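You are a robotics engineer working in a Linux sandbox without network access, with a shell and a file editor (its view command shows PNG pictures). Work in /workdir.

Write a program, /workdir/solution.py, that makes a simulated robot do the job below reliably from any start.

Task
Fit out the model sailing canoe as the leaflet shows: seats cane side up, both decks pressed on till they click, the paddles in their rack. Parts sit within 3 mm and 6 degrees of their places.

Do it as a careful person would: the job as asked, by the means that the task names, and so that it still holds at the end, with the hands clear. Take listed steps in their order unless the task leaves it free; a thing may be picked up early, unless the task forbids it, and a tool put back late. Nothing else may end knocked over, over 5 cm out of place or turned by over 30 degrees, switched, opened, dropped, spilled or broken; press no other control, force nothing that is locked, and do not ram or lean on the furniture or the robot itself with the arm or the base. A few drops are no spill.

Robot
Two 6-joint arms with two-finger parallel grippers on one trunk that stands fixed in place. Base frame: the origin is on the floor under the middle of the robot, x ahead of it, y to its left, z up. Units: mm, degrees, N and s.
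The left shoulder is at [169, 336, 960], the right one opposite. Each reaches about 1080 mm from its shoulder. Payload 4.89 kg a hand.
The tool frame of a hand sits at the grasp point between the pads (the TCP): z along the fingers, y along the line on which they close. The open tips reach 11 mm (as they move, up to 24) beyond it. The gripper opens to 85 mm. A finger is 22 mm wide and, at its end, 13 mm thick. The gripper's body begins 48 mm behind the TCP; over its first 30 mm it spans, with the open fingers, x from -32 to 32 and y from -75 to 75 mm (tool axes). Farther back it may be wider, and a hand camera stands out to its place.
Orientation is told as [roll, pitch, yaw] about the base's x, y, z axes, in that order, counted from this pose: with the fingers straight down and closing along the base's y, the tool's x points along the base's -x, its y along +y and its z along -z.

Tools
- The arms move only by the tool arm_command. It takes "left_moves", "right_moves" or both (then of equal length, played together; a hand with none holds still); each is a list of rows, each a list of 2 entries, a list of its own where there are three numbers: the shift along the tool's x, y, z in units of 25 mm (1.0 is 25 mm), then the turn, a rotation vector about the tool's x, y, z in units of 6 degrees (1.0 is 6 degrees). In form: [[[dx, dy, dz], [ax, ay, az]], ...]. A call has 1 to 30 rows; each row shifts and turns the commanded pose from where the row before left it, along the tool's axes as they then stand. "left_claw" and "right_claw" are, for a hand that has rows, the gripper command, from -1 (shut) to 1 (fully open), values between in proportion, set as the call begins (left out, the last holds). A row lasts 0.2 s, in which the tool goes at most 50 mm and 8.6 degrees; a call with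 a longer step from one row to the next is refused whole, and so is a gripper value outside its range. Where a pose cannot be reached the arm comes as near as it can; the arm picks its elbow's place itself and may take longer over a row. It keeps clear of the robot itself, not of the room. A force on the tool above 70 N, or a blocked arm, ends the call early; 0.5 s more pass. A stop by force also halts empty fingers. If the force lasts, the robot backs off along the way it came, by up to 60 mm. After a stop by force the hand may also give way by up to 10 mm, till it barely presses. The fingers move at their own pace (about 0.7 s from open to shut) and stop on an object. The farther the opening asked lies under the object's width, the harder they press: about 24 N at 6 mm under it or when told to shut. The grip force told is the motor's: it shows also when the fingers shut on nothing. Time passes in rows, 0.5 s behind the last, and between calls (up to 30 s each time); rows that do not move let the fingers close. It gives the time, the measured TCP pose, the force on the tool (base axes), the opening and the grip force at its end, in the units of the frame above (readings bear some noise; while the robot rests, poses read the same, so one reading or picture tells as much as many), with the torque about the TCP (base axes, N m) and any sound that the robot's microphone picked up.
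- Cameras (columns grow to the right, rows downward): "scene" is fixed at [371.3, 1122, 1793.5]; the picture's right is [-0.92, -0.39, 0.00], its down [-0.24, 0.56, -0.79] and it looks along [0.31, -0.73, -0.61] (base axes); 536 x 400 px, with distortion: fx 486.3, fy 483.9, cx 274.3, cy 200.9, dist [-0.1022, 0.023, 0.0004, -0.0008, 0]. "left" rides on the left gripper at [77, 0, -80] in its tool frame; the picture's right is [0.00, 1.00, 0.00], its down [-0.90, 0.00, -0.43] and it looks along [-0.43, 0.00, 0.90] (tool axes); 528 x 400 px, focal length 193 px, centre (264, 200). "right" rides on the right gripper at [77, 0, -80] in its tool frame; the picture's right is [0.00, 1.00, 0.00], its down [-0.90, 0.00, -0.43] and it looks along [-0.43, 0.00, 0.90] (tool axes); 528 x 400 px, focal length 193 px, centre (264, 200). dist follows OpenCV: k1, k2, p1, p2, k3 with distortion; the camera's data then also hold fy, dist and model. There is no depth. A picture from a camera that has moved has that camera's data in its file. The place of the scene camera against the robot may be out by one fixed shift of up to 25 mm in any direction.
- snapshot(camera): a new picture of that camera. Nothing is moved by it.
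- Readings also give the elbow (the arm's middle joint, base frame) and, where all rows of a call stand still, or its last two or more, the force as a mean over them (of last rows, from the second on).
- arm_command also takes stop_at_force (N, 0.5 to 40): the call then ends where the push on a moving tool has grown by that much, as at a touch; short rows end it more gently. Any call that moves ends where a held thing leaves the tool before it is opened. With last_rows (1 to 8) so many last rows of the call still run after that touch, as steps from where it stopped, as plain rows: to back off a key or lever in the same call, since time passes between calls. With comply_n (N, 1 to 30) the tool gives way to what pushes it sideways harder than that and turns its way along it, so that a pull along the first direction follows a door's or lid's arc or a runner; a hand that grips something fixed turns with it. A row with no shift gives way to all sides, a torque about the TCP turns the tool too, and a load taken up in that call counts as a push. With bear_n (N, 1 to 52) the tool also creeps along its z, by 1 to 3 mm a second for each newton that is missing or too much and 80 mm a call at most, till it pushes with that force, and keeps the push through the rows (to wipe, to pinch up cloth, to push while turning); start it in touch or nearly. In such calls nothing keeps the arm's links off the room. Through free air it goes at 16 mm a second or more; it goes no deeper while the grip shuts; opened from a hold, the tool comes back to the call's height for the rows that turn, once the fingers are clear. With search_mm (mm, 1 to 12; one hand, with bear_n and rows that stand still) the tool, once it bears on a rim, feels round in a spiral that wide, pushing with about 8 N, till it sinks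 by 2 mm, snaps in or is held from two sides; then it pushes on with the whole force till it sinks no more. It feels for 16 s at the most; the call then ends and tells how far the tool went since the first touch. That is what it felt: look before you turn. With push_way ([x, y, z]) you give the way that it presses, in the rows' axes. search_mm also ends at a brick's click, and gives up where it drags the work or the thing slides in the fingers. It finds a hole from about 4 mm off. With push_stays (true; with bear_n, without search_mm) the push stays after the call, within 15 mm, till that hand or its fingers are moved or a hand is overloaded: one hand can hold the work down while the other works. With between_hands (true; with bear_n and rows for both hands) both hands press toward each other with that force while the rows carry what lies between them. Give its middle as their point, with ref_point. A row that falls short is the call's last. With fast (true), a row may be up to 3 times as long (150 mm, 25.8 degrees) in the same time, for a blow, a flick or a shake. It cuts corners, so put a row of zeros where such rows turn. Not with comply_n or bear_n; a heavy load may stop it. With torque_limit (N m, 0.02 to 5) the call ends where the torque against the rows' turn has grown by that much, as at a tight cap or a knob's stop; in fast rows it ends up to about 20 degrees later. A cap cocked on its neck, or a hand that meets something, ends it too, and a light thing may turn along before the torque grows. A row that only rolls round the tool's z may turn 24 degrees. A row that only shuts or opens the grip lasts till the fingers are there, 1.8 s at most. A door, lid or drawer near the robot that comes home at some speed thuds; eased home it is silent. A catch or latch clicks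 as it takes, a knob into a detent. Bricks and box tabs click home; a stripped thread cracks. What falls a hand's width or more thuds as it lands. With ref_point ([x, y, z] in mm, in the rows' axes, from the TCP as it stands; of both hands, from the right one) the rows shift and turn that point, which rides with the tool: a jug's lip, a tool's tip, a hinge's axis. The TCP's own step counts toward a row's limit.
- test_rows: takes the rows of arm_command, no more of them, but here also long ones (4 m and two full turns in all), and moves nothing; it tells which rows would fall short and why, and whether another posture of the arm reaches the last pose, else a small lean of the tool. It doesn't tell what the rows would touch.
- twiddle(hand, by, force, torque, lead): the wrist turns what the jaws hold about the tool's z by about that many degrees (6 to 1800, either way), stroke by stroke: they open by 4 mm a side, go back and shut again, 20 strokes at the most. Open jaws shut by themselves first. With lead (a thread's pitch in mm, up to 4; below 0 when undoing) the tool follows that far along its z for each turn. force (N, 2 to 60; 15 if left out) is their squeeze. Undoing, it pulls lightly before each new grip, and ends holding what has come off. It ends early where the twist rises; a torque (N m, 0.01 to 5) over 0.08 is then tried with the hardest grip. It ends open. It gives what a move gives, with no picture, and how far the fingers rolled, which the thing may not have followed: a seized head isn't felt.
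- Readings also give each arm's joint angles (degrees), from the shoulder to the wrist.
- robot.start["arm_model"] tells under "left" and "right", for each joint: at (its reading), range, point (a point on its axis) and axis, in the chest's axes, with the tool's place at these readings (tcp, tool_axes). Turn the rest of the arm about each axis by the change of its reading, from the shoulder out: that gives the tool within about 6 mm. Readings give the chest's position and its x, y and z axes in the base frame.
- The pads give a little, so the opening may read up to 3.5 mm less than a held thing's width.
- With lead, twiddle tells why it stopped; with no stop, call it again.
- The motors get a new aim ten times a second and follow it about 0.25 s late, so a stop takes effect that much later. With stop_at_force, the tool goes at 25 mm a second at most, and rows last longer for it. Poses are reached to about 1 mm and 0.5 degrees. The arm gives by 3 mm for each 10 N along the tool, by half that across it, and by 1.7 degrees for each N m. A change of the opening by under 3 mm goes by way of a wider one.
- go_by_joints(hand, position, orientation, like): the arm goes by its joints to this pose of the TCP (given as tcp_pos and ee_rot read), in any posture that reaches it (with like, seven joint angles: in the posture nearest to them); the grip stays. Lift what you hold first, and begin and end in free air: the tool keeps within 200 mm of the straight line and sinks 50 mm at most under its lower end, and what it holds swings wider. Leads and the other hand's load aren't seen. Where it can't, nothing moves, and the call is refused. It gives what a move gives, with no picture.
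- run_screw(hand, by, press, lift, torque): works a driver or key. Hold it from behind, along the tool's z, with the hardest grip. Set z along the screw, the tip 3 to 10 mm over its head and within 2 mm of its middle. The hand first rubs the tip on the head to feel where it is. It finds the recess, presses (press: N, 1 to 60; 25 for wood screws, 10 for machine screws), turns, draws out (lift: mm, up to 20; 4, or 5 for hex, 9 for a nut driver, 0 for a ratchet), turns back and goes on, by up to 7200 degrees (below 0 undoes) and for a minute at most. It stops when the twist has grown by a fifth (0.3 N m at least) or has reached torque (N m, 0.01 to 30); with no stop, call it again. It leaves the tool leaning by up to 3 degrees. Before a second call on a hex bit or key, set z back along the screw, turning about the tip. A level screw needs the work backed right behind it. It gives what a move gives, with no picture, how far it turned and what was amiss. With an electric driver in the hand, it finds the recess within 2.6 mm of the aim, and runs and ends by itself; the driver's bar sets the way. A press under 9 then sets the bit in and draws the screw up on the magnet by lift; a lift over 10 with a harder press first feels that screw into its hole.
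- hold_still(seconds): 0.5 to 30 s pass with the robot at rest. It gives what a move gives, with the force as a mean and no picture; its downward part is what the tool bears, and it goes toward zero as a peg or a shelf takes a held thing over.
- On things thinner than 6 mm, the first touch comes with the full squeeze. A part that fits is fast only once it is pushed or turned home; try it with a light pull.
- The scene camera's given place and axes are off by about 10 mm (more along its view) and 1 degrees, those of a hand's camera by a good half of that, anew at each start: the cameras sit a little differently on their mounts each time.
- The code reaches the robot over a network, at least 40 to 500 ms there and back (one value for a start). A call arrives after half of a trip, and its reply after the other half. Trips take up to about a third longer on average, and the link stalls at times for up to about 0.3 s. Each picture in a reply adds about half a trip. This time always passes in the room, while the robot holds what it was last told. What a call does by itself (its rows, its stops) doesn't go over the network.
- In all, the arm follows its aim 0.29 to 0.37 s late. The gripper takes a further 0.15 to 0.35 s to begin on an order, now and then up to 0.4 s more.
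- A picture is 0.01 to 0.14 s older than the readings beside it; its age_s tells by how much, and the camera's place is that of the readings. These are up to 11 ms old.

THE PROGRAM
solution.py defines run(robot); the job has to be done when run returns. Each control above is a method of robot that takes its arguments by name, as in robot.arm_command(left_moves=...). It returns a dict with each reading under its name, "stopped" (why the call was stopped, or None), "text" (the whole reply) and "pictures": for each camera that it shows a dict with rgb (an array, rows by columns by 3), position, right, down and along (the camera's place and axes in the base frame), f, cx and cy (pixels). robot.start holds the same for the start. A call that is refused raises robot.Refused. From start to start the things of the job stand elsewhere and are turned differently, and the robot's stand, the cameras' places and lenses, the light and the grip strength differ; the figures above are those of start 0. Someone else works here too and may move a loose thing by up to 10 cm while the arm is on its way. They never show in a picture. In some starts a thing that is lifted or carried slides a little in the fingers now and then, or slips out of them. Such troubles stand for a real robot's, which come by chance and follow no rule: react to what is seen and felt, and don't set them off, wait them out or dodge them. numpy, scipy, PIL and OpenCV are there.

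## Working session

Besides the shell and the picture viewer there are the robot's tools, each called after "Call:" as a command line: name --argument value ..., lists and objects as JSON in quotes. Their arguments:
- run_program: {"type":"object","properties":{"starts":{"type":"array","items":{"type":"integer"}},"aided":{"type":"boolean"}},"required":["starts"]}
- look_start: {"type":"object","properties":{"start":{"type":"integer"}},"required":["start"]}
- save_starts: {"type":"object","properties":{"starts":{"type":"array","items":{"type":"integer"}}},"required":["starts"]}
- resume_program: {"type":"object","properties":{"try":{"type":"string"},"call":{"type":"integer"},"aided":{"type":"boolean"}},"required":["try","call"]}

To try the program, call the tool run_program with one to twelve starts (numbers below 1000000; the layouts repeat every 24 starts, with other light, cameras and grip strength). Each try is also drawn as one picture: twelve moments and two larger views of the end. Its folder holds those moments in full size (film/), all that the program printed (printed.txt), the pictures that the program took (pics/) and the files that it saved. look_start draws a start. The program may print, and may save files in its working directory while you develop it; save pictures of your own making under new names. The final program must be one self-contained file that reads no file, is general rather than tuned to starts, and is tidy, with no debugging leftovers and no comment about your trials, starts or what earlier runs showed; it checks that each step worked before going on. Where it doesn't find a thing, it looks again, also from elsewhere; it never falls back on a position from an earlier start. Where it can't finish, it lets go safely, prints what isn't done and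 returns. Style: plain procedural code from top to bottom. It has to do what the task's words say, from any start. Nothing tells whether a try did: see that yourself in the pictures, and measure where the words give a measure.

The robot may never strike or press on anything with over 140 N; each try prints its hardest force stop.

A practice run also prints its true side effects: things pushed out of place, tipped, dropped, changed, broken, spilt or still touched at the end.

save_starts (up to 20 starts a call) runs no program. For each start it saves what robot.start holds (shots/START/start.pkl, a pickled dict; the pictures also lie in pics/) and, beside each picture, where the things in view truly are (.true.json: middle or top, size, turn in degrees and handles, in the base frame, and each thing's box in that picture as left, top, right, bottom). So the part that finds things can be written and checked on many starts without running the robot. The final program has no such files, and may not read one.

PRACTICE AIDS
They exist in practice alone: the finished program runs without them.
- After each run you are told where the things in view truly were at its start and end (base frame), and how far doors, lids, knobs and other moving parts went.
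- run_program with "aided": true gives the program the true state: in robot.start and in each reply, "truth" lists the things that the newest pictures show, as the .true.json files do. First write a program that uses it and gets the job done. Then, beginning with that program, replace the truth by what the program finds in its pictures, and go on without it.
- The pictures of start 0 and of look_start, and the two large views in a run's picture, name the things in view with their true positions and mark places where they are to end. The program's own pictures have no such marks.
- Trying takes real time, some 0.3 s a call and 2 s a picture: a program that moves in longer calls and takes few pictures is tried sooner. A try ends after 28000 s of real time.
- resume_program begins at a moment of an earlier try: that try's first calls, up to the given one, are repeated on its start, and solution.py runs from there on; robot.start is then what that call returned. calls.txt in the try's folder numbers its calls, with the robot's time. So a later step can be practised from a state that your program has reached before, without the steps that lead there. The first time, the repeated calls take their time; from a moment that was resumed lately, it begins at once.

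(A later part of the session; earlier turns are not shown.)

```bash
cd /workdir && cut -c1-260 runs/034_start102/log.txt | head -150
```

```text
[  33   50 p8] near hull [708.1 -43.9 733.3] hd 0 tilt 0 moved 0.8/0.1 met 0.50 col 0.49 [0, 1, 2, 3]
[  80  108 p16] hull True (array([698.2, -39.9, 740.5]), np.float64(-0.08)) [array([-1.8,  2.7, -3.3, -0.2, -0.2,  0.1]), array([  4.4,  -3.4, -12.3,   0.2,  -0.2,   0.3])]
[  80  114 p16] near leaflet [1118.7   39.3  745.8] hd -2 tilt 0 moved 0.4/0.3 met 0.91 col 0.90 [0, 1, 2, 3]
[  80  137 p16] near rest [884.9 240.2 740.1] hd -101 tilt 0 moved 0.1/0.2 met 0.71 col 0.66 [0, 1, 2, 3]
[  80  144 p16] near block [ 898.7 -340.1  740.5] hd 90 tilt 1 moved 0.0/0.0 met 0.76 col 0.62 [0, 1, 2, 3]
[  80  154 p16] near floor board [1006.3 -345.1  744.9] hd 56 tilt 0 moved 0.1/3.3 met 0.81 col 0.93 [0, 1, 2, 3]
[  80  164 p16] near long seat [866.2 139.3 760.9] hd 170 tilt 0 moved 0.1/1.1 met 0.80 col 1.01 [0, 1, 2, 3]
[  80  173 p16] near short seat [854.9 384.4 747.9] hd 106 tilt 12 moved 0.0/0.0 met 0.77 col 0.99 [0, 1, 2, 3]
[  80  181 p16] near bow deck [657.5 267.9 740.8] hd 164 tilt 0 moved 0.1/0.0 met 0.86 col 0.75 [0, 1, 2, 3]
[  80  190 p16] near stern deck [ 703.9 -350.5  740.1] hd 120 tilt 0 moved 0.1/0.0 met 0.84 col 0.74 [0, 1, 2, 3]
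[  80  205 p16] near yoke [877.  195.9 760.4] hd 170 tilt 0 moved 0.0/1.2 met 0.84 col 0.80 [0, 1, 2, 3]
[  80  219 p16] near mast thwart [850.   26.  744.7] hd 169 tilt 0 moved 0.0/1.3 met 0.89 col 0.96 [0, 1, 2, 3]
[  80  229 p16] near rest [885.  240.2 740.1] hd -101 tilt 0 moved 0.0/0.1 met 0.79 col 0.88 [0, 1, 2, 3]
[  80  229 p16] survey: missing []
[ 140  275 p19] near floor board [1005.9 -344.4  745.8] hd 56 tilt 0 moved 1.2/0.6 met 0.78 col 0.90 [16, 17, 18]
[ 140  276 p19] plan floor board ('right', 'cost 3.1 w 26 open 38', array([1003.6, -348. ,  770.1,   19.9,  -13.1, -123.7]), 'to', array([698.2, -35.6, 808.7, -24. ,   0. ,  89.9]), 'tip 0')
[ 156  294 p22]    grip share 0.84/455 SLID [ 0.1  0.1 -1.5 -0.  -0.   0. ] change [-0.9 -0.   1.3 -0.  -0.5  0.1] met 0.79
[ 156  294 p22] take floor board gap 25.9
[ 161  300 p22]    ! right [] ['heard: thud', 'stopped in row 11 (right hand): the held thing left the tool; the commanded pose is now the measured one'] gap 0.0 [992.2, -335.5, 936.9]
[ 161  300 p22] ** travel failed right [698.2 -36.8 843.2] [ 992.2 -335.5  936.9]
[ 161  300 p22] ** insert failed
[ 161  306 p22] ** no route right [ 992.2 -335.5 1006.9] [ 992.2 -335.5  936.9]
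[ 167  313 p22] ** no route right [ 992.2 -335.5 1006.9] [ 993.9 -336.2  962.8]
[ 167  313 p22] ** DROPPED floor board [ 993.9 -336.2  962.8]
[ 204  359 p30] hull True (array([698.2, -39.9, 740.5]), np.float64(-0.08)) [array([-1.8,  2.7, -3.3, -0.2, -0.2,  0.1]), array([  4.4,  -3.4, -12.3,   0.2,  -0.2,   0.3])]
[ 204  361 p30] near rest [885.1 240.3 740. ] hd -100 tilt 0 moved 0.2/0.1 met 0.81 col 0.88 [22, 23, 24, 25]
[ 204  363 p30] near block [ 898.8 -340.4  740.3] hd 90 tilt 0 moved 0.4/180.0 met 0.81 col 0.89 [22, 23, 24, 25]
[ 204  364 p30] near leaflet [1118.9   39.2  745.8] hd -2 tilt 0 moved 0.2/0.2 met 0.90 col 0.91 [22, 23, 24, 25]
[ 204  366 p30] near short seat [854.9 384.5 748.1] hd 106 tilt 12 moved 0.2/0.3 met 0.73 col 0.98 [22, 23, 24, 25]
[ 204  367 p30] near long seat [866.4 139.2 760.7] hd 170 tilt 0 moved 0.2/0.1 met 0.79 col 1.01 [22, 23, 24, 25]
[ 204  369 p30] near yoke [877.  196.  760.3] hd 170 tilt 0 moved 0.1/0.3 met 0.83 col 0.83 [22, 23, 24, 25]
[ 204  370 p30] near mast thwart [850.2  25.9 744.5] hd 169 tilt 0 moved 0.3/0.4 met 0.91 col 0.97 [22, 23, 24, 25]
[ 204  371 p30] near bow deck [ 703.9 -350.5  740.2] hd 120 tilt 0 moved 0.2/0.0 met 0.86 col 0.71 [22, 23, 24, 25]
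[ 204  371 p30] near stern deck [657.4 267.9 740.8] hd 164 tilt 0 moved 0.1/0.0 met 0.91 col 0.74 [22, 23, 24, 25]
[ 204  372 p30] near fore paddle [ 898.1 -340.2  746.3] hd 0 tilt 2 moved 0.6/0.8 met 0.80 col 0.65 [22, 23, 24, 25]
[ 204  373 p30] near aft paddle [ 898.3 -380.9  746.3] hd 0 tilt 2 moved 0.7/0.7 met 0.79 col 0.55 [22, 23, 24, 25]
[ 204  374 p30] near mast [ 897.7 -295.5  746.4] hd 90 tilt 3 moved 0.9/1.5 met 0.80 col 0.69 [22, 23, 24, 25]
[ 204  375 p30] near pennant [ 899.2 -425.1  746.3] hd -90 tilt 2 moved 0.5/0.8 met 0.82 col 0.33 [22, 23, 24, 25]
[ 204  377 p30] near rest [885.1 240.3 739.9] hd -100 tilt 0 moved 0.1/0.1 met 0.81 col 0.88 [22, 23, 24, 25]
[ 237  425 p33] near floor board [ 974.4 -315.9  745. ] hd -89 tilt 0 moved 0.3/5.6 met 0.79 col 0.96 [30, 31, 32, 22]
[ 237  425 p33] ** fallen floor board found (array([ 974.4, -315.9,  745. ]), [0.0, 0.01, 1.0]) truth [([974.0, -316.0, 744.0], 91.0, 180)]
[ 237  425 p33] survey: missing []
[ 271  453 p36] near floor board [ 974.3 -315.8  745.1] hd -89 tilt 0 moved 0.2/0.3 met 0.88 col 0.82 [33, 34, 35]
[ 271  453 p36] ** located floor board True (array([ 974.3, -315.8,  745.1]), [0.0, 0.0, 1.0]) truth [([974.0, -316.0, 744.0], 91.0, 180)]
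[ 271  454 p36] plan floor board None
[ 271  488 p36] plan floor board None
[ 271  489 p36] ** plan drag floor board None
[ 271  489 p36] ** drag floor board False
[ 331  537 p44] hull True (array([698.2, -39.9, 740.5]), np.float64(-0.08)) [array([-1.8,  2.7, -3.3, -0.2, -0.2,  0.1]), array([  4.4,  -3.4, -12.3,   0.2,  -0.2,   0.3])]
[ 331  540 p44] near rest [885.2 240.3 739.9] hd -100 tilt 0 moved 0.0/0.1 met 0.81 col 0.88 [36, 37, 38, 39]
[ 331  541 p44] near block [ 899.  -340.2  740.3] hd 90 tilt 0 moved 0.3/0.1 met 0.85 col 0.88 [36, 37, 38, 39]
[ 331  542 p44] near leaflet [1119.1   39.3  745.9] hd -2 tilt 0 moved 0.2/0.1 met 0.89 col 0.91 [36, 37, 38, 39]
[ 331  543 p44] near short seat [855.  384.5 747.9] hd 107 tilt 12 moved 0.2/1.1 met 0.71 col 0.99 [36, 37, 38, 39]
[ 331  546 p44] near long seat [866.4 139.3 760.8] hd 170 tilt 0 moved 0.1/0.0 met 0.79 col 0.99 [36, 37, 38, 39]
[ 331  548 p44] near yoke [877.  195.9 760.4] hd 170 tilt 0 moved 0.1/0.5 met 0.84 col 0.80 [36, 37, 38, 39]
[ 331  552 p44] near mast thwart [850.2  26.  744.6] hd 169 tilt 0 moved 0.1/0.2 met 0.90 col 0.96 [36, 37, 38, 39]
[ 331  553 p44] near bow deck [ 703.8 -350.3  740.3] hd 120 tilt 0 moved 0.3/0.1 met 0.87 col 0.72 [36, 37, 38, 39]
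[ 331  554 p44] near stern deck [657.5 267.8 740.8] hd 164 tilt 0 moved 0.2/0.1 met 0.90 col 0.73 [36, 37, 38, 39]
[ 331  555 p44] near fore paddle [ 897.9 -340.1  746.2] hd -0 tilt 2 moved 0.2/0.3 met 0.78 col 0.64 [36, 37, 38, 39]
[ 331  556 p44] near aft paddle [ 898.2 -380.7  746.1] hd 0 tilt 2 moved 0.3/0.2 met 0.79 col 0.56 [36, 37, 38, 39]
[ 331  558 p44] near mast [ 897.6 -295.5  746.3] hd 90 tilt 3 moved 0.1/0.2 met 0.82 col 0.70 [36, 37, 38, 39]
[ 331  559 p44] near pennant [ 899.3 -424.8  746.1] hd -90 tilt 2 moved 0.4/0.2 met 0.84 col 0.30 [36, 37, 38, 39]
[ 331  563 p44] near rest [885.2 240.3 739.9] hd -100 tilt 0 moved 0.0/0.0 met 0.81 col 0.87 [36, 37, 38, 39]
[ 368  600 p47] near floor board [ 974.5 -315.9  745.1] hd -89 tilt 0 moved 0.3/5.1 met 0.80 col 0.96 [44, 45, 46, 36]
[ 368  600 p47] ** fallen floor board found (array([ 974.5, -315.9,  745.1]), [0.0, 0.0, 1.0]) truth [([974.0, -316.0, 744.0], 91.0, 180)]
[ 368  600 p47] survey: missing []
[ 400  626 p50] near floor board [ 974.2 -315.7  745.3] hd -89 tilt 0 moved 0.4/0.3 met 0.87 col 0.79 [47, 48, 49]
[ 400  626 p50] ** located floor board True (array([ 974.2, -315.7,  745.3]), [0.0, -0.0, 1.0]) truth [([974.0, -316.0, 744.0], 91.0, 180)]
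[ 400  626 p50] plan floor board None
[ 400  648 p50] plan floor board None
[ 400  648 p50] ** plan drag floor board None
[ 400  648 p50] ** drag floor board False
[ 454  692 p58] hull True (array([698.2, -39.9, 740.5]), np.float64(-0.08)) [array([-1.8,  2.7, -3.3, -0.2, -0.2,  0.1]), array([  4.4,  -3.4, -12.3,   0.2,  -0.2,   0.3])]
[ 454  695 p58] near rest [885.1 240.4 739.9] hd -100 tilt 0 moved 0.1/0.0 met 0.81 col 0.87 [50, 51, 52, 53]
[ 454  696 p58] near block [ 898.9 -340.2  740.2] hd 90 tilt 0 moved 0.1/0.1 met 0.83 col 0.87 [50, 51, 52, 53]
[ 454  696 p58] near leaflet [1119.1   39.2  745.9] hd -2 tilt 0 moved 0.1/0.1 met 0.90 col 0.91 [50, 51, 52, 53]
[ 454  697 p58] near short seat [854.8 384.5 747.8] hd 106 tilt 12 moved 0.3/0.6 met 0.72 col 0.98 [50, 51, 52, 53]
[ 454  698 p58] near long seat [866.4 139.2 760.7] hd 170 tilt 0 moved 0.1/0.2 met 0.79 col 0.99 [50, 51, 52, 53]
[ 454  702 p58] near yoke [876.9 195.9 760.2] hd 170 tilt 0 moved 0.2/0.2 met 0.82 col 0.80 [50, 51, 52, 53]
[ 454  704 p58] near mast thwart [850.1  26.  744.5] hd 169 tilt 0 moved 0.1/0.4 met 0.91 col 0.94 [50, 51, 52, 53]
[ 454  706 p58] near bow deck [ 703.9 -350.5  740.3] hd 120 tilt 0 moved 0.2/0.1 met 0.86 col 0.70 [50, 51, 52, 53]
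[ 454  707 p58] near stern deck [657.4 267.8 740.7] hd 164 tilt 0 moved 0.2/0.1 met 0.90 col 0.73 [50, 51, 52, 53]
[ 454  708 p58] near fore paddle [ 897.8 -340.2  746.1] hd -0 tilt 2 moved 0.2/0.1 met 0.79 col 0.66 [50, 51, 52, 53]
[ 454  709 p58] near aft paddle [ 898.  -380.7  746.1] hd -0 tilt 2 moved 0.2/0.1 met 0.77 col 0.54 [50, 51, 52, 53]
[ 454  710 p58] near mast [ 897.6 -295.7  746.2] hd 90 tilt 3 moved 0.2/0.1 met 0.80 col 0.69 [50, 51, 52, 53]
[ 454  712 p58] near pennant [ 899.2 -424.6  746.1] hd -90 tilt 3 moved 0.2/0.3 met 0.82 col 0.28 [50, 51, 52, 53]
[ 454  715 p58] near rest [885.1 240.4 739.8] hd -100 tilt 0 moved 0.0/0.0 met 0.80 col 0.87 [50, 51, 52, 53]
[ 490  757 p61] near floor board [ 974.5 -315.9  745. ] hd -89 tilt 0 moved 0.2/4.7 met 0.82 col 0.96 [58, 59, 60, 50]
[ 490  757 p61] ** fallen floor board found (array([ 974.5, -315.9,  745. ]), [-0.0, 0.0, 1.0]) truth [([974.0, -316.0, 744.0], 91.0, 180)]
[ 490  757 p61] survey: missing []
[ 522  780 p64] near floor board [ 974.3 -315.7  745.2] hd -89 tilt 0 moved 0.4/0.3 met 0.88 col 0.78 [61, 62, 63]
[ 522  780 p64] ** located floor board True (array([ 974.3, -315.7,  745.2]), [0.0, 0.0, 1.0]) truth [([974.0, -316.0, 744.0], 91.0, 180)]
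[ 522  780 p64] plan floor board None
[ 522  808 p64] plan floor board None
[ 522  809 p64] ** plan drag floor board None
[ 522  809 p64] ** drag floor board False
[ 578  852 p72] hull True (array([698.2, -39.9, 740.5]), np.float64(-0.08)) [array([-1.8,  2.7, -3.3, -0.2, -0.2,  0.1]), array([  4.4,  -3.4, -12.3,   0.2,  -0.2,   0.3])]
[ 578  855 p72] near rest [885.1 240.2 739.9] hd -101 tilt 0 moved 0.1/0.0 met 0.80 col 0.88 [64, 65, 66, 67]
[ 578  855 p72] near block [ 898.8 -340.2  740.3] hd 90 tilt 0 moved 0.1/0.0 met 0.82 col 0.89 [64, 65, 66, 67]
[ 578  856 p72] near leaflet [1119.1   39.2  745.9] hd -2 tilt 0 moved 0.0/0.0 met 0.90 col 0.91 [64, 65, 66, 67]
[ 578  857 p72] near short seat [855.  384.5 747.7] hd 107 tilt 12 moved 0.2/0.6 met 0.71 col 0.99 [64, 65, 66, 67]
[ 578  858 p72] near long seat [866.5 139.1 760.6] hd 170 tilt 1 moved 0.2/0.8 met 0.79 col 1.00 [64, 65, 66, 67]
[ 578  860 p72] near yoke [877.  195.9 760.2] hd 170 tilt 0 moved 0.2/0.4 met 0.82 col 0.79 [64, 65, 66, 67]
[ 578  861 p72] near mast thwart [850.1  26.  744.5] hd 169 tilt 0 moved 0.0/0.3 met 0.90 col 0.95 [64, 65, 66, 67]
[ 578  862 p72] near bow deck [ 703.9 -350.4  740.4] hd 120 tilt 0 moved 0.1/0.1 met 0.86 col 0.70 [64, 65, 66, 67]
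[ 578  862 p72] near stern deck [657.6 267.7 740.7] hd 164 tilt 0 moved 0.2/0.0 met 0.91 col 0.75 [64, 65, 66, 67]
[ 578  864 p72] near fore paddle [ 897.7 -340.2  746.2] hd -0 tilt 2 moved 0.1/0.1 met 0.79 col 0.63 [64, 65, 66, 67]
[ 578  865 p72] near aft paddle [ 897.8 -380.6  746.1] hd 0 tilt 2 moved 0.2/0.1 met 0.77 col 0.57 [64, 65, 66, 67]
[ 578  866 p72] near mast [ 897.4 -295.5  746.2] hd 90 tilt 3 moved 0.3/0.2 met 0.80 col 0.68 [64, 65, 66, 67]
[ 578  868 p72] near pennant [ 899.1 -424.7  746. ] hd -90 tilt 3 moved 0.2/0.2 met 0.81 col 0.31 [64, 65, 66, 67]
[ 578  871 p72] near rest [885.1 240.2 739.9] hd -101 tilt 0 moved 0.0/0.0 met 0.80 col 0.89 [64, 65, 66, 67]
[ 611  910 p75] near floor board [ 974.4 -315.9  745.1] hd -89 tilt 0 moved 0.3/5.1 met 0.82 col 0.98 [72, 73, 74, 64]
[ 611  910 p75] ** fallen floor board found (array([ 974.4, -315.9,  745.1]), [0.0, 0.0, 1.0]) truth [([974.0, -316.0, 744.0], 91.0, 180)]
[ 611  910 p75] survey: missing []
[ 645  937 p78] near floor board [ 974.4 -315.7  745. ] hd -89 tilt 0 moved 0.2/0.1 met 0.88 col 0.79 [75, 76, 77]
[ 645  937 p78] ** located floor board True (array([ 974.4, -315.7,  745. ]), [0.0, 0.0, 1.0]) truth [([974.0, -316.0, 744.0], 91.0, 180)]
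[ 645  938 p78] plan floor board None
[ 645  970 p78] plan floor board None
[ 645  971 p78] ** plan drag floor board None
[ 645  971 p78] ** drag floor board False
[ 698 1012 p86] hull True (array([698.2, -39.9, 740.5]), np.float64(-0.08)) [array([-1.8,  2.7, -3.3, -0.2, -0.2,  0.1]), array([  4.4,  -3.4, -12.3,   0.2,  -0.2,   0.3])]
[ 698 1014 p86] near rest [885.1 240.4 739.9] hd -101 tilt 0 moved 0.1/0.0 met 0.81 col 0.88 [78, 79, 80, 81]
[ 698 1015 p86] near block [ 898.9 -340.1  740.3] hd 90 tilt 0 moved 0.1/0.0 met 0.83 col 0.87 [78, 79, 80, 81]
[ 698 1015 p86] near leaflet [1119.    39.2  746. ] hd -2 tilt 0 moved 0.1/0.0 met 0.91 col 0.91 [78, 79, 80, 81]
[ 698 1016 p86] near short seat [855.  384.5 747.7] hd 106 tilt 12 moved 0.1/0.4 met 0.71 col 1.00 [78, 79, 80, 81]
[ 698 1018 p86] near long seat [866.3 139.2 760.7] hd 170 tilt 0 moved 0.2/0.8 met 0.78 col 1.00 [78, 79, 80, 81]
[ 698 1020 p86] near yoke [876.9 196.  760.3] hd 170 tilt 1 moved 0.2/0.5 met 0.83 col 0.80 [78, 79, 80, 81]
[ 698 1022 p86] near mast thwart [850.2  25.9 744.5] hd 169 tilt 1 moved 0.0/0.4 met 0.89 col 0.93 [78, 79, 80, 81]
[ 698 1023 p86] near bow deck [ 703.9 -350.3  740.5] hd 120 tilt 0 moved 0.1/0.1 met 0.86 col 0.71 [78, 79, 80, 81]
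[ 698 1024 p86] near stern deck [657.4 267.6 740.6] hd 164 tilt 0 moved 0.2/0.0 met 0.91 col 0.77 [78, 79, 80, 81]
[ 698 1026 p86] near fore paddle [ 897.6 -340.1  746.1] hd -0 tilt 2 moved 0.1/0.1 met 0.79 col 0.65 [78, 79, 80, 81]
[ 698 1027 p86] near aft paddle [ 897.7 -380.6  746.1] hd 0 tilt 2 moved 0.1/0.2 met 0.77 col 0.54 [78, 79, 80, 81]
[ 698 1028 p86] near mast [ 897.5 -295.6  746.3] hd 90 tilt 3 moved 0.2/0.1 met 0.79 col 0.69 [78, 79, 80, 81]
[ 698 1028 p86] near pennant [ 899.1 -424.6  746. ] hd -90 tilt 3 moved 0.1/0.3 met 0.82 col 0.31 [78, 79, 80, 81]
[ 698 1031 p86] near rest [885.1 240.4 739.8] hd -101 tilt 0 moved 0.0/0.0 met 0.81 col 0.88 [78, 79, 80, 81]
[ 729 1070 p89] near floor board [ 974.4 -315.9  745.1] hd 91 tilt 0 moved 0.2/4.6 met 0.82 col 0.96 [86, 87, 88, 78]
[ 729 1070 p89] ** fallen floor board found (array([ 974.4, -315.9,  745.1]), [0.0, -0.0, 1.0]) truth [([974.0, -316.0, 744.0], 91.0, 180)]
[ 729 1070 p89] survey: missing []
[ 758 1097 p92] near floor board [ 974.5 -315.9  745.5] hd 91 tilt 1 moved 0.4/0.5 met 0.80 col 0.80 [89, 90, 91]
[ 758 1097 p92] ** located floor board True (array([ 974.5, -315.9,  745.5]), [0.01, -0.01, 1.0]) truth [([974.0, -316.0, 744.0], 91.0, 180)]
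[ 758 1098 p92] plan floor board None
[ 758 1167 p92] plan floor board None
[ 758 1168 p92] ** plan drag floor board None
[ 758 1168 p92] ** drag floor board False
[ 822 1226 p100] hull True (array([698.2, -39.9, 740.5]), np.float64(-0.08)) [array([-1.8,  2.7, -3.3, -0.2, -0.2,  0.1]), array([  4.4,  -3.4, -12.3,   0.2,  -0.2,   0.3])]
[ 822 1229 p100] near rest [885.2 240.3 739.7] hd -101 tilt 0 moved 0.2/0.0 met 0.81 col 0.87 [92, 93, 94, 95]
[ 822 1230 p100] near block [ 898.9 -340.2  740.2] hd 90 tilt 0 moved 0.2/0.1 met 0.84 col 0.90 [92, 93, 94, 95]
[ 822 1231 p100] near leaflet [1119.1   39.2  745.9] hd -2 tilt 0 moved 0.1/0.0 met 0.89 col 0.91 [92, 93, 94, 95]
[ 822 1233 p100] near short seat [855.2 384.5 747.5] hd 107 tilt 12 moved 0.2/0.8 met 0.73 col 0.99 [92, 93, 94, 95]
[ 822 1235 p100] near long seat [866.4 139.2 760.6] hd 170 tilt 0 moved 0.1/0.5 met 0.77 col 0.99 [92, 93, 94, 95]
```

View /workdir/runs/034_start102/film.png

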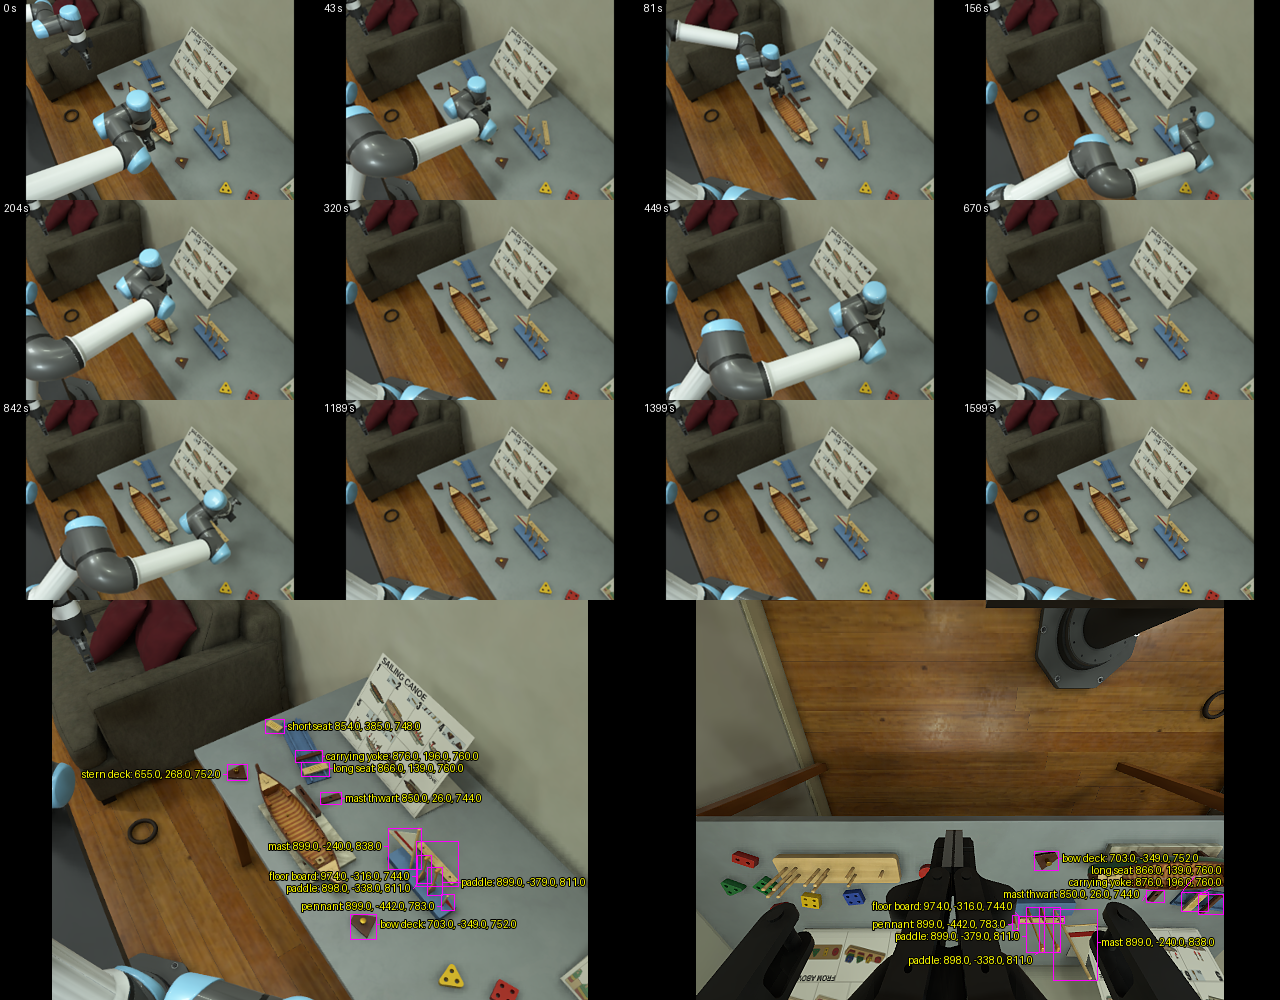

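```bash
cd /workdir && for s in 138 139; do echo "#### $s"; grep -n "HARNESS" runs/034_start$s/log.txt | head; awk '/HARNESS/{f=1} f' runs/034_start$s/log.txt | grep -E '\*\*|   !|plan|=====|take|insert|seated|set down' | cut -c1-250 | head -48; done
```

```text
#### 138
136:[ 705  938 p106] ** HARNESS drops aft paddle at [765.7  17.1 982.3] hull [697.6  10.3]
244:[1408 1900 p197] ** HARNESS drops mast at [ 755.5 -103.2  947.4] hull [697.6  10.3]
[ 705  938 p106] ** HARNESS drops aft paddle at [765.7  17.1 982.3] hull [697.6  10.3]
[ 708  939 p106]    ! right [] ['heard: thud'] gap 13.3 [753.2, 25.6, 1057.5]
[ 712  942 p106] ** travel failed right [779.1 120.4 940.2] [ 754.8   27.  1082. ]
[ 712  942 p106] ** insert failed
[ 714  943 p106] ** DROPPED aft paddle [ 756.3   27.7 1151.4]
[ 780 1029 p117] ** fallen aft paddle found (array([573.6, 107.6, 752.1]), [-0.01, 1.0, 0.0]) truth [([912.0, -293.0, 811.0], 22.0, 3), ([779.0, -13.0, 783.0], 121.0, 50)]
[ 868 1161 p131] ** fallen aft paddle found (array([569.1, -85.7, 740.6]), [0.0, 1.0, -0.0]) truth [([912.0, -293.0, 811.0], 22.0, 3), ([779.0, -13.0, 783.0], 121.0, 50)]
[ 964 1301 p145] ** fallen aft paddle NOT FOUND False truth [([912.0, -293.0, 811.0], 22.0, 3), ([779.0, -13.0, 783.0], 121.0, 50)]
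[1037 1409 p156] ** fallen aft paddle NOT FOUND False truth [([912.0, -293.0, 811.0], 22.0, 3), ([779.0, -13.0, 783.0], 121.0, 50)]
[1110 1554 p167] ** fallen aft paddle found (array([778.8, -11.9, 783.1]), [-0.01, 0.76, 0.65]) truth [([912.0, -293.0, 811.0], 22.0, 3), ([779.0, -13.0, 783.0], 121.0, 50)]
[1138 1588 p170] ** located aft paddle True (array([779.2, -12. , 783.7]), [0.01, 0.76, 0.65]) truth [([912.0, -293.0, 811.0], 22.0, 3), ([779.0, -13.0, 783.0], 121.0, 50)]
[1138 1588 p170] plan aft paddle ('left', 'cost 3.1 w 18 open 30', array([ 743.4,  -33.1,  846. ,   -2.6,    3.6, -148.9]), 'to', array([759.3, 122.2, 898.6,  -0. , -54. ,  -0.1]), 'tip 0')
[1164 1620 p173] take aft paddle gap 18.0
[1199 1669 p176] insert
[1218 1686 p178] seated aft paddle [-0.1 -0.   0.1 -0.3  0.2 -0.8] met 0.70 col 0.64 [176, 177]
[1218 1686 p178] ===== aft paddle
[1234 1702 p180] plan fore paddle ('right', 'cost 2.5 w 18 open 30', array([ 910.7, -291.7,  888.1,    8.5,    3.4,  111.8]), 'to', array([777.5,  58.2, 903.8,   0. , -12. ,  -0. ]), 'tip 0')
[1260 1732 p183] take fore paddle gap 18.2
[1286 1771 p186] insert
[1302 1789 p188] seated fore paddle [-0.4 -0.  -0.4  0.1  2.7  0.5] met 0.77 col 0.46 [186, 187]
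[1302 1790 p188] plan fore paddle ('left', 'cost 0.0 w 8 open 20', array([785.8,  57.9, 901.7,   0.1,   2.7, -89.6]), 'to', array([779.7,  58.2, 902.2,   0. ,   0. ,  90. ]), 'tip 0')
[1337 1817 p188] ** stood upright fore paddle
[1353 1834 p190] seated fore paddle [ 0.1 -0.  -0.2  0.  -1.1 -1. ] met 0.74 col 0.62 [188, 189]
[1353 1834 p190] ===== fore paddle
[1366 1848 p192] seated floor board [ 0.1  0.   0.9  0.5 -0.   0.1] met 0.83 col 0.59 [190, 191]
[1366 1848 p192] seated short seat [ 0.  -0.2  0.7 -0.  -0.8 -0.2] met 0.73 col 0.81 [190, 191]
[1366 1849 p192] seated yoke [ 0.   0.2  0.4 -0.  -0.5  0.2] met 0.76 col 0.47 [190, 191]
[1366 1849 p192] seated long seat [ 0.1  0.7  0.7 -0.  -1.1  0. ] met 0.72 col 0.77 [190, 191]
[1366 1849 p192] seated mast thwart [-0.  -0.4  0.1 -0.   0.7  0.7] met 0.73 col 0.45 [190, 191]
[1366 1850 p192] seated bow deck [ 0.1  0.  -0.4  0.1 -0.1 -0.7] met 0.85 col 0.59 [190, 191]
[1366 1850 p192] seated stern deck [ 0.   0.   0.  -0.5 -0.3 -0.1] met 0.83 col 0.51 [190, 191]
[1366 1851 p192] seated aft paddle [ 0.  -0.  -0.3 -0.1 -0.1 -0.2] met 0.80 col 0.54 [190, 191]
[1366 1853 p192] seated fore paddle [ 0.1 -0.1  0.3 -0.5 -1.3  1.1] met 0.77 col 0.61 [190, 191]
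[1383 1871 p194] plan mast ('right', 'cost 0.1 w 8 open 20', array([ 891.1, -243.8,  940.8,   -3.3,   -1.4,   23.2]), 'to', array([ 697.6, -107.8,  975.6,    0. ,    0. ,   -0. ]), 'tip 0')
[1403 1895 p197] take mast gap 8.2
[1408 1900 p197] ** HARNESS drops mast at [ 755.5 -103.2  947.4] hull [697.6  10.3]
[1410 1902 p197]    ! right [] ['heard: thud'] gap 12.7 [749.3, -154.0, 1046.7]
[1414 1906 p197] ** travel failed right [ 697.6 -107.6 1034.4] [ 750.4 -153.2 1072.1]
[1414 1906 p197] ** insert failed
[1416 1907 p197] ** DROPPED mast [ 751.1 -152.9 1141. ]
[1474 2003 p208] ** fallen mast found (array([822.9, -77.6, 769.4]), [-0.27, -0.86, 0.42]) truth [([823.0, -77.0, 769.0], -141.0, 66)]
[1498 2027 p211] ** located mast True (array([822.8, -78. , 768.6]), [-0.28, -0.87, 0.42]) truth [([823.0, -77.0, 769.0], -141.0, 66)]
[1498 2030 p211] plan mast None
[1498 2031 p211] plan mast None
[1498 2032 p211] plan mast ('right', 'cost 3.0 w 8 open 20', array([754.4, -44. , 839.9,  -8.8,  13.5, -51.1]), 'to', array([685.6, -87.1, 963.9, -57.2, -32.9, 119.9]), 'tip 0')
[1498 2032 p211] plan mast ('right', 'cost 4.3 w 8 open 20', array([ 813.3, -153.7,  783.8,   10.7,    6.6,  -58.4]), 'to', array([ 927.6, -115.2,  766.5,   21.2,   -1.8,   28.1]), 'tip 90')
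[1520 2059 p214] take mast gap 8.0
[1535 2076 p214] set down [964.9 -85.5 744.4]
#### 139
152:[ 843 1071 p116] ** HARNESS drops fore paddle at [ 873.5 -360.8 1050.9] hull [698.  -39.6]
282:[1649 2191 p194] ** HARNESS drops pennant at [700.3 145.  906.1] hull [698.  -39.6]
[ 843 1071 p116] ** HARNESS drops fore paddle at [ 873.5 -360.8 1050.9] hull [698.  -39.6]
[ 845 1073 p116]    ! right [] ['heard: thud'] gap 22.5 [866.4, -348.4, 1123.1]
[ 849 1076 p116] ** travel failed right [779.9   7.9 937. ] [ 865.6 -349.  1147.5]
[ 849 1076 p116] ** insert failed
[ 849 1081 p116] ** no route right [ 865.6 -349.  1217.5] [ 865.6 -349.  1147.5]
[ 849 1081 p116] ** DROPPED fore paddle [ 865.6 -349.  1147.5]
[ 912 1198 p127] ** fallen fore paddle found (array([ 974.2, -334.3,  751.3]), [-1.0, 0.0, -0.0]) truth [([975.0, -334.0, 751.0], -148.0, 92), ([780.0, 72.0, 826.0], 90.0, 0)]
[ 945 1232 p130] ** located fore paddle True (array([ 974.2, -334.1,  752. ]), [-1.0, -0.01, -0.04]) truth [([975.0, -334.0, 751.0], -148.0, 92), ([780.0, 72.0, 826.0], 90.0, 0)]
[ 945 1232 p130] plan fore paddle None
[ 945 1242 p130] plan fore paddle None
[ 945 1242 p130] ** plan drag fore paddle ('right', array([ 976.1, -336.3,  785.3,   20. ,  -20. ,    0. ]), array([24.5,  4.9,  0. ]))
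[ 975 1269 p130] ** drag fore paddle True
[ 994 1295 p133] ** located fore paddle True (array([ 987. , -329.3,  752.2]), [-1.0, -0.0, -0.03]) truth [([987.0, -330.0, 751.0], -148.0, 92), ([780.0, 72.0, 826.0], 90.0, 0)]
[ 994 1296 p133] plan fore paddle None
[ 994 1316 p133] plan fore paddle None
[ 994 1317 p133] ** plan drag fore paddle ('right', array([ 983.9, -326.9,  785.4,   20. ,  -20. ,   30. ]), array([24.5,  4.9,  0. ]))
[1029 1346 p133] ** drag fore paddle True
[1040 1364 p136] ** located fore paddle True (array([1009.5, -326.2,  752.5]), [-1.0, 0.0, -0.04]) truth [([1010.0, -327.0, 751.0], -148.0, 92), ([780.0, 72.0, 826.0], 90.0, 0)]
[1040 1364 p136] plan fore paddle None
[1040 1380 p136] plan fore paddle None
[1040 1381 p136] ** plan drag fore paddle ('right', array([1001.2, -322.1,  784.5,   20. ,  -20. ,  -60. ]), array([24.5, -4.9,  0. ]))
[1069 1403 p136] ** drag fore paddle True
[1084 1424 p139] ** located fore paddle True (array([1015.9, -325.2,  752. ]), [-1.0, 0.0, -0.03]) truth [([1016.0, -326.0, 751.0], -149.0, 92), ([780.0, 72.0, 826.0], 90.0, 0)]
[1084 1424 p139] plan fore paddle None
[1084 1435 p139] plan fore paddle None
[1084 1436 p139] ** plan drag fore paddle ('right', array([1007.6, -321.1,  783.9,   20. ,  -20. ,  -60. ]), array([ 20.8, -13.9,   0. ]))
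[1115 1463 p139] ** drag fore paddle True
[1134 1507 p142] ** located fore paddle True (array([1024.7, -335.2,  745. ]), [0.12, 0.99, 0.01]) truth [([1026.0, -335.0, 743.0], 124.0, 89), ([780.0, 72.0, 826.0], 90.0, 0)]
[1134 1507 p142] plan fore paddle None
[1134 1512 p142] plan fore paddle ('left', 'cost 5.4 w 18 open 30', array([1084.3, -297.7,  766.8,  -22.7,   42.3,   37.2]), 'to', array([758.5,   8.2, 896.8,  -0.1, -42. ,  -0.1]), 'tip 0')
[1134 1512 p142] plan fore paddle ('right', 'cost 4.8 w 18 open 30', array([1065.8, -310.7,  769.6,   25.2,  -26.9,   32. ]), 'to', array([858. ,   8.4, 768.8,  36. ,  -0. ,  90. ]), 'tip 90')
[1160 1543 p145] take fore paddle gap 18.4
[1176 1561 p145] set down [ 858.  -105.1  744.3]
[1190 1596 p148] ** located fore paddle True (array([858.5, -36.7, 743.6]), [-0.0, 1.0, 0.0]) truth [([859.0, -37.0, 743.0], -179.0, 89), ([780.0, 72.0, 826.0], 90.0, 0)]
[1190 1597 p148] plan fore paddle ('left', 'cost 6.3 w 18 open 30', array([857.8,  33.8, 765.2, -47.9,  -0.5,  90.6]), 'to', array([758.5,   8.2, 896.8,  -0.1, -42. ,  -0.1]), 'tip 0')
[1204 1635 p148] ** no route left [857.7  33.8 797.2] [ 399.2  601.8 1079.2]
[1204 1635 p148] ** travel failed left [857.7  33.8 797.2] [ 399.2  601.8 1079.2]
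[1204 1635 p148] ** take failed fore paddle gap 23.8
[1268 1731 p159] ** fallen fore paddle found (array([858.3, -37.5, 743.9]), [-0.0, -1.0, 0.01]) truth [([859.0, -37.0, 743.0], -179.0, 89), ([780.0, 72.0, 826.0], 90.0, 0)]
[1294 1766 p162] ** located fore paddle True (array([858.5, -36.9, 743.4]), [0.0, 1.0, 0.0]) truth [([859.0, -37.0, 743.0], -179.0, 89), ([780.0, 72.0, 826.0], 90.0, 0)]
[1294 1768 p162] plan fore paddle ('left', 'cost 6.4 w 6 open 18', array([858.2, -17.3, 767.8, -35.9,  -0.5,  90.8]), 'to', array([755.7,   8.3, 845.9,  -0.2, -54. ,  -0.2]), 'tip 0')
[1342 1839 p165] take fore paddle gap 6.0
[1366 1880 p168] ** not home share 0.70/312
[1400 1927 p171] insert
[1420 1946 p173] seated fore paddle [ 0.2  0.  -0.3  0.  -1.7 -1.1] met 0.78 col 0.53 [171, 172]
[1420 1946 p173] plan fore paddle ('left', 'cost 0.0 w 8 open 20', array([776.1,   8.2, 901.6,  -0. ,  -1.7, -91.2]), 'to', array([780.1,   8.2, 902. ,   0. ,  -0. , -90.1]), 'tip 0')
[1449 1968 p173] ** stood upright fore paddle
[1464 1985 p175] seated fore paddle [-0.2 -0.  -0.2 -0.   1.7  1.7] met 0.76 col 0.44 [173, 174]
```

```bash
cd /workdir && F='\*\*|   !|plan|=====|take|insert|seated|set down'; echo "### 138"; awk '/1535 2076/{f=1} f' runs/034_start138/log.txt | grep -E "$F" | cut -c1-230 | head -40; echo "### 139";  awk '/HARNESS drops pennant/{f=1} f' runs/034_start139/log.txt | grep -E "$F|near pennant" | cut -c1-230 | head -70
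```

```text
### 138
[1535 2076 p214] set down [964.9 -85.5 744.4]
[1552 2095 p217] ** located mast True (array([856.2, -88.3, 744.8]), [0.0, -1.0, -0.0]) truth [([856.0, -89.0, 743.0], -60.0, 90)]
[1552 2095 p217] plan mast ('right', 'cost 3.0 w 8 open 20', array([ 804.4, -175.8,  768.4,   12. ,  -20.9,   29.9]), 'to', array([685.5, -87.1, 963.9, -57. , -33.2, 120.2]), 'tip 0')
[1567 2110 p218]    ! right ['stop_at_force'] ['stopped in row 3 (right hand): the force on the tool changed by as much as was asked; the commanded pose now l'] gap 19.6 [804.6, -175.4, 793.9]
[1569 2111 p218] ** take failed mast gap 19.6
[1569 2134 p218] ** no route right [ 400. -600. 1080.] [ 804.8 -176.5  799.5]
[1648 2233 p229] ** fallen mast found (array([856.3, -88.2, 744.5]), [-0.0, -1.0, -0.0]) truth [([856.0, -89.0, 743.0], -60.0, 90)]
[1670 2256 p232] ** located mast True (array([856.2, -88.2, 744.6]), [0.0, -1.0, -0.0]) truth [([856.0, -89.0, 743.0], -60.0, 90)]
[1670 2257 p232] plan mast ('right', 'cost 6.0 w 8 open 20', array([ 804.5, -175.8,  768.2,   12.1,  -21. ,   30. ]), 'to', array([685.6, -87.1, 963.9, -57.1, -33. , 120. ]), 'tip 0')
[1670 2284 p232] ** no route right [ 804.5 -175.8  800.2] [856.3 -94.7 864.6]
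[1695 2334 p232] ** no route right [ 804.5 -175.8  800.2] [856.5 -94.6 889.8]
[1695 2334 p232] ** travel failed right [ 804.5 -175.8  800.2] [856.5 -94.6 889.8]
[1695 2334 p232] ** take failed mast gap 19.6
[1771 2415 p243] ** fallen mast found (array([856.2, -88. , 744.5]), [-0.0, -1.0, -0.0]) truth [([856.0, -89.0, 743.0], -60.0, 90)]
[1795 2438 p246] ** located mast True (array([856.4, -88.1, 745.1]), [0.01, -1.0, 0.0]) truth [([856.0, -89.0, 743.0], -60.0, 90)]
[1795 2439 p246] plan mast ('right', 'cost 6.0 w 8 open 20', array([ 804.8, -175.7,  768.7,   12. ,  -20.8,   30. ]), 'to', array([685.5, -87.2, 963.9, -56.9, -33.3, 120.3]), 'tip 0')
[1810 2452 p247]    ! right ['stop_at_force'] ['stopped in row 3 (right hand): the force on the tool changed by as much as was asked; the commanded pose now l'] gap 19.6 [804.1, -175.2, 794.0]
[1811 2453 p247] ** take failed mast gap 19.6
[1811 2480 p247] ** no route right [ 400. -600. 1080.] [ 805.5 -175.7  800.3]
[1893 2579 p258] ** fallen mast found (array([856.2, -88.1, 744.7]), [0.0, -1.0, -0.0]) truth [([856.0, -89.0, 743.0], -60.0, 90)]
[1921 2600 p261] ** located mast True (array([856.3, -88.2, 744.8]), [0.0, -1.0, -0.0]) truth [([856.0, -89.0, 743.0], -60.0, 90)]
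[1921 2602 p261] plan mast ('right', 'cost 9.0 w 8 open 20', array([ 804.6, -175.7,  768.7,   12. ,  -20.8,   29.9]), 'to', array([685.6, -87.1, 963.9, -57.2, -33. , 120. ]), 'tip 0')
[1937 2625 p262]    ! right ['stop_at_force'] ['stopped in row 3 (right hand): the force on the tool changed by as much as was asked; the commanded pose now l'] gap 19.6 [803.5, -175.8, 794.0]
[1938 2626 p262] ** take failed mast gap 19.6
[1938 2667 p262] ** no route right [ 400. -600. 1080.] [ 804.9 -175.1  799.2]
[2020 2741 p273] ** fallen mast found (array([856.2, -88. , 744.5]), [-0.0, -1.0, -0.0]) truth [([856.0, -89.0, 743.0], -60.0, 90)]
[2042 2757 p276] ** located mast True (array([856.4, -88.2, 744.4]), [-0.0, -1.0, -0.01]) truth [([856.0, -89.0, 743.0], -60.0, 90)]
[2042 2759 p276] plan mast ('right', 'cost 12.0 w 8 open 20', array([ 804.8, -176.1,  767.5,   12.4,  -21.3,   30.1]), 'to', array([685.7, -87. , 963.9, -57.3, -32.7, 119.7]), 'tip 0')
[2042 2784 p276] ** no route right [ 804.8 -176.1  799.5] [855.7 -95.7 864.2]
[2066 2823 p276] ** no route right [ 804.8 -176.1  799.5] [856.1 -95.6 889.7]
[2066 2823 p276] ** travel failed right [ 804.8 -176.1  799.5] [856.1 -95.6 889.7]
[2066 2823 p276] ** take failed mast gap 19.6
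[2145 2913 p287] ** fallen mast found (array([856.3, -88. , 744.4]), [-0.0, -1.0, 0.0]) truth [([856.0, -89.0, 743.0], -60.0, 90)]
[2166 2935 p290] ** located mast True (array([856.4, -88.5, 744.4]), [0.0, -1.0, -0.0]) truth [([856.0, -89.0, 743.0], -60.0, 90)]
[2166 2936 p290] plan mast ('right', 'cost 12.0 w 8 open 20', array([ 804.8, -176.2,  768. ,   12.1,  -20.9,   30. ]), 'to', array([685.6, -87.1, 963.9, -57.1, -33. , 120. ]), 'tip 0')
[2166 2956 p290] ** no route right [ 804.8 -176.2  800. ] [856.  -95.3 864.2]
[2192 2991 p290] ** no route right [ 804.8 -176.2  800. ] [856.7 -94.6 889.5]
[2192 2991 p290] ** travel failed right [ 804.8 -176.2  800. ] [856.7 -94.6 889.5]
[2192 2991 p290] ** take failed mast gap 19.6
[2269 3083 p301] ** fallen mast found (array([856.2, -88.1, 744.6]), [-0.0, -1.0, -0.0]) truth [([856.0, -89.0, 743.0], -60.0, 90)]
### 139
[1649 2191 p194] ** HARNESS drops pennant at [700.3 145.  906.1] hull [698.  -39.6]
[1656 2196 p194] ** travel failed right [697.8 138.1 947.1] [699.1 130.2 981.3]
[1656 2196 p194] ** insert failed
[1657 2197 p194] ** DROPPED pennant [ 699.6  130.2 1050.2]
[1728 2291 p205] near pennant [579.7 116.7 748.8] hd -135 tilt 74 moved 0.2/0.8 met 0.49 col 0.38 [202, 203, 204, 194]
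[1728 2291 p205] ** fallen pennant found (array([578.1,  76.3, 744.6]), [-0.92, -0.29, 0.27]) truth [([705.0, 169.0, 742.0], 8.0, 90)]
[1752 2317 p208] near pennant [588.4  41.6 755.3] hd 57 tilt 102 moved 75.9/178.6 met 0.33 col -0.06 [205, 206, 207]
[1752 2326 p208] near pennant [662.5 103.8 764.6] hd 166 tilt 87 moved 0.6/1.2 met 0.46 col 0.49 [205, 206, 207]
[1752 2326 p208] ** located pennant True (array([650.8,  68.3, 780.5]), [0.91, -0.42, 0.05]) truth [([705.0, 169.0, 742.0], 8.0, 90)]
[1752 2326 p208] plan pennant None
[1752 2370 p208] plan pennant None
[1752 2373 p208] ** plan drag pennant None
[1752 2373 p208] ** drag pennant False
[1843 2468 p219] near pennant [584.5  98.1 766.6] hd -42 tilt 108 moved 0.3/0.7 met 0.40 col 0.45 [216, 217, 218, 208]
[1843 2468 p219] ** fallen pennant found (array([587. ,  57.7, 768.4]), [0.88, 0.37, -0.32]) truth [([705.0, 169.0, 742.0], 8.0, 90)]
[1866 2490 p222] near pennant [580.9  95.6 752.7] hd -51 tilt 91 moved 14.6/28.3 met 0.38 col -0.17 [219, 220, 221]
[1866 2495 p222] near pennant [645.4  93.  779.9] hd 40 tilt 108 moved 0.2/1.1 met 0.56 col 0.35 [219, 220, 221]
[1935 2585 p233] near pennant [581.6 122.4 755.2] hd -145 tilt 78 moved 0.1/0.7 met 0.49 col 0.38 [230, 231, 232, 222]
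[1935 2585 p233] ** fallen pennant found (array([578.9,  82.4, 748.9]), [-0.92, -0.32, 0.21]) truth [([705.0, 169.0, 742.0], 8.0, 90)]
[1962 2624 p236] near pennant [574.5 103.2 779.3] hd -97 tilt 48 moved 31.7/126.3 met 0.37 col 0.02 [233, 234, 235]
[1962 2632 p236] near pennant [653.7 -83.9 760.1] hd 0 tilt 90 moved 0.3/0.4 met 0.66 col 0.37 [233, 234, 235]
[1962 2632 p236] ** located pennant True (array([667.7, -46.4, 753.4]), [-0.43, -0.9, 0.0]) truth [([705.0, 169.0, 742.0], 8.0, 90)]
[1962 2633 p236] plan pennant None
[1962 2714 p236] plan pennant None
[1962 2716 p236] ** plan drag pennant None
[1962 2716 p236] ** drag pennant False
[2053 2798 p247] near pennant [577.8  13.8 741.7] hd 120 tilt 64 moved 0.1/0.3 met 0.47 col 0.42 [244, 245, 246, 236]
[2053 2798 p247] ** fallen pennant found (array([578. ,  54.2, 745.3]), [-0.85, 0.3, 0.45]) truth [([705.0, 169.0, 742.0], 8.0, 90)]
[2079 2826 p250] near pennant [577.6   3.6 795.9] hd -95 tilt 89 moved 55.2/159.5 met 0.35 col 0.07 [247, 248, 249]
[2079 2829 p250] near pennant [724.  132.3 748.6] hd -173 tilt 94 moved 1.0/0.8 met 0.62 col 0.58 [247, 248, 249]
[2079 2829 p250] ** located pennant True (array([704.4, 167.5, 744. ]), [-0.12, 0.99, -0.07]) truth [([705.0, 169.0, 742.0], 8.0, 90)]
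[2079 2830 p250] plan pennant ('left', 'cost 3.8 w 6 open 18', array([714.8, 211.5, 767.1, -39.9,  -4.7, -83.3]), 'to', array([708. , 159.7, 901.5, -49.6,  21.4,  66.6]), 'tip 0')
[2114 2868 p253] take pennant gap 6.5
[2140 2913 p256] ** not home share 0.75/163
[2160 2949 p259] ** not home share 0.85/190
[2174 2976 p262] ** not home share 0.76/158
[2192 3009 p265] ** not home share 0.83/168
[2211 3044 p268] ** not home share 0.80/158
[2232 3080 p271] ** not home share 0.66/154
[2255 3120 p274] ** not home share 0.68/154
[2273 3151 p277] ** not home share 0.91/180
[2290 3180 p280] ** not home share 0.77/161
[2305 3209 p283] ** not home share 0.85/153
[2328 3249 p286] ** not home share 0.66/153
[2356 3294 p289] ** not home share 0.89/153
[2378 3333 p292] ** not home share 0.93/159
[2402 3371 p295] ** not home share 0.90/190
[2424 3410 p298] ** not home share 0.76/154 SLID [-0.1 -0.7 -3.5 -1.3  0.5 -1.6]
[2428 3414 p298] ** insert failed
[2445 3432 p298] set down [873.6 -77.1 743.2]
[2508 3522 p309] near pennant [870.6 -79.1 742.4] hd 178 tilt 90 moved 2.4/5.5 met 0.73 col 0.80 [306, 307, 308, 298]
[2508 3522 p309] ** fallen pennant found (array([856.2, -41.2, 742.5]), [-0.0, 1.0, 0.0]) truth [([856.0, -41.0, 742.0], -2.0, 90)]
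[2544 3556 p312] near pennant [870.3 -79.3 742.8] hd 178 tilt 90 moved 0.6/0.4 met 0.66 col 0.80 [309, 310, 311]
[2544 3556 p312] ** located pennant True (array([856. , -41.3, 742.8]), [0.0, 1.0, -0.0]) truth [([856.0, -41.0, 742.0], -2.0, 90)]
[2544 3556 p312] plan pennant ('left', 'cost 3.1 w 6 open 18', array([872.7,  -6.9, 767.7, -24. ,   0.8, -91.9]), 'to', array([710.8, 158.8, 895.8, -57. ,  33.2,  59.8]), 'tip 0')
[2582 3589 p315] take pennant gap 6.0
[2614 3628 p318] insert
[2625 3639 p320] seated pennant [-0.3  0.1 -0.5  1.   2.2 -0.4] met 0.62 col 0.22 [318, 319]
[2625 3639 p320] ===== pennant
[2632 3648 p322] seated floor board [ 0.9  0.   0.2  0.1 -0.  -0.1] met 0.78 col 0.33 [320, 321]
[2632 3648 p322] seated short seat [-0.  -0.5 -0.3  0.   0.1  0. ] met 0.78 col 0.74 [320, 321]
[2632 3648 p322] seated yoke [-0.1 -0.3 -0.1  0.   1.4 -0.2] met 0.69 col 0.39 [320, 321]
[2632 3649 p322] seated long seat [ 0.  -0.1  0.2 -0.  -0.5  0.4] met 0.74 col 0.62 [320, 321]
[2632 3649 p322] seated mast thwart [ 0.  -0.  -0.  -0.  -0.2 -0. ] met 0.78 col 0.24 [320, 321]
[2632 3649 p322] seated bow deck [ 0.  -0.   0.1  0.2  0.8 -1.3] met 0.82 col 0.47 [320, 321]
[2632 3649 p322] seated stern deck [ 0.   0.  -0.3  0.8  0.3 -0.5] met 0.70 col 0.55 [320, 321]
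[2632 3650 p322] seated aft paddle [-0.   0.  -0.3 -0.1  0.2 -0.1] met 0.80 col 0.41 [320, 321]
[2632 3651 p322] seated fore paddle [ 0.2 -0.  -0.3 -0.2 -1.3 -0.6] met 0.79 col 0.51 [320, 321]
[2632 3652 p322] seated mast [ 0.1 -0.9 -0.2 -2.9 -0.3 -0.7] met 0.59 col 0.37 [320, 321]
[2632 3653 p322] seated pennant [-0.4  0.1 -0.4  1.1  2.7  0.4] met 0.59 col 0.04 [320, 321]
```

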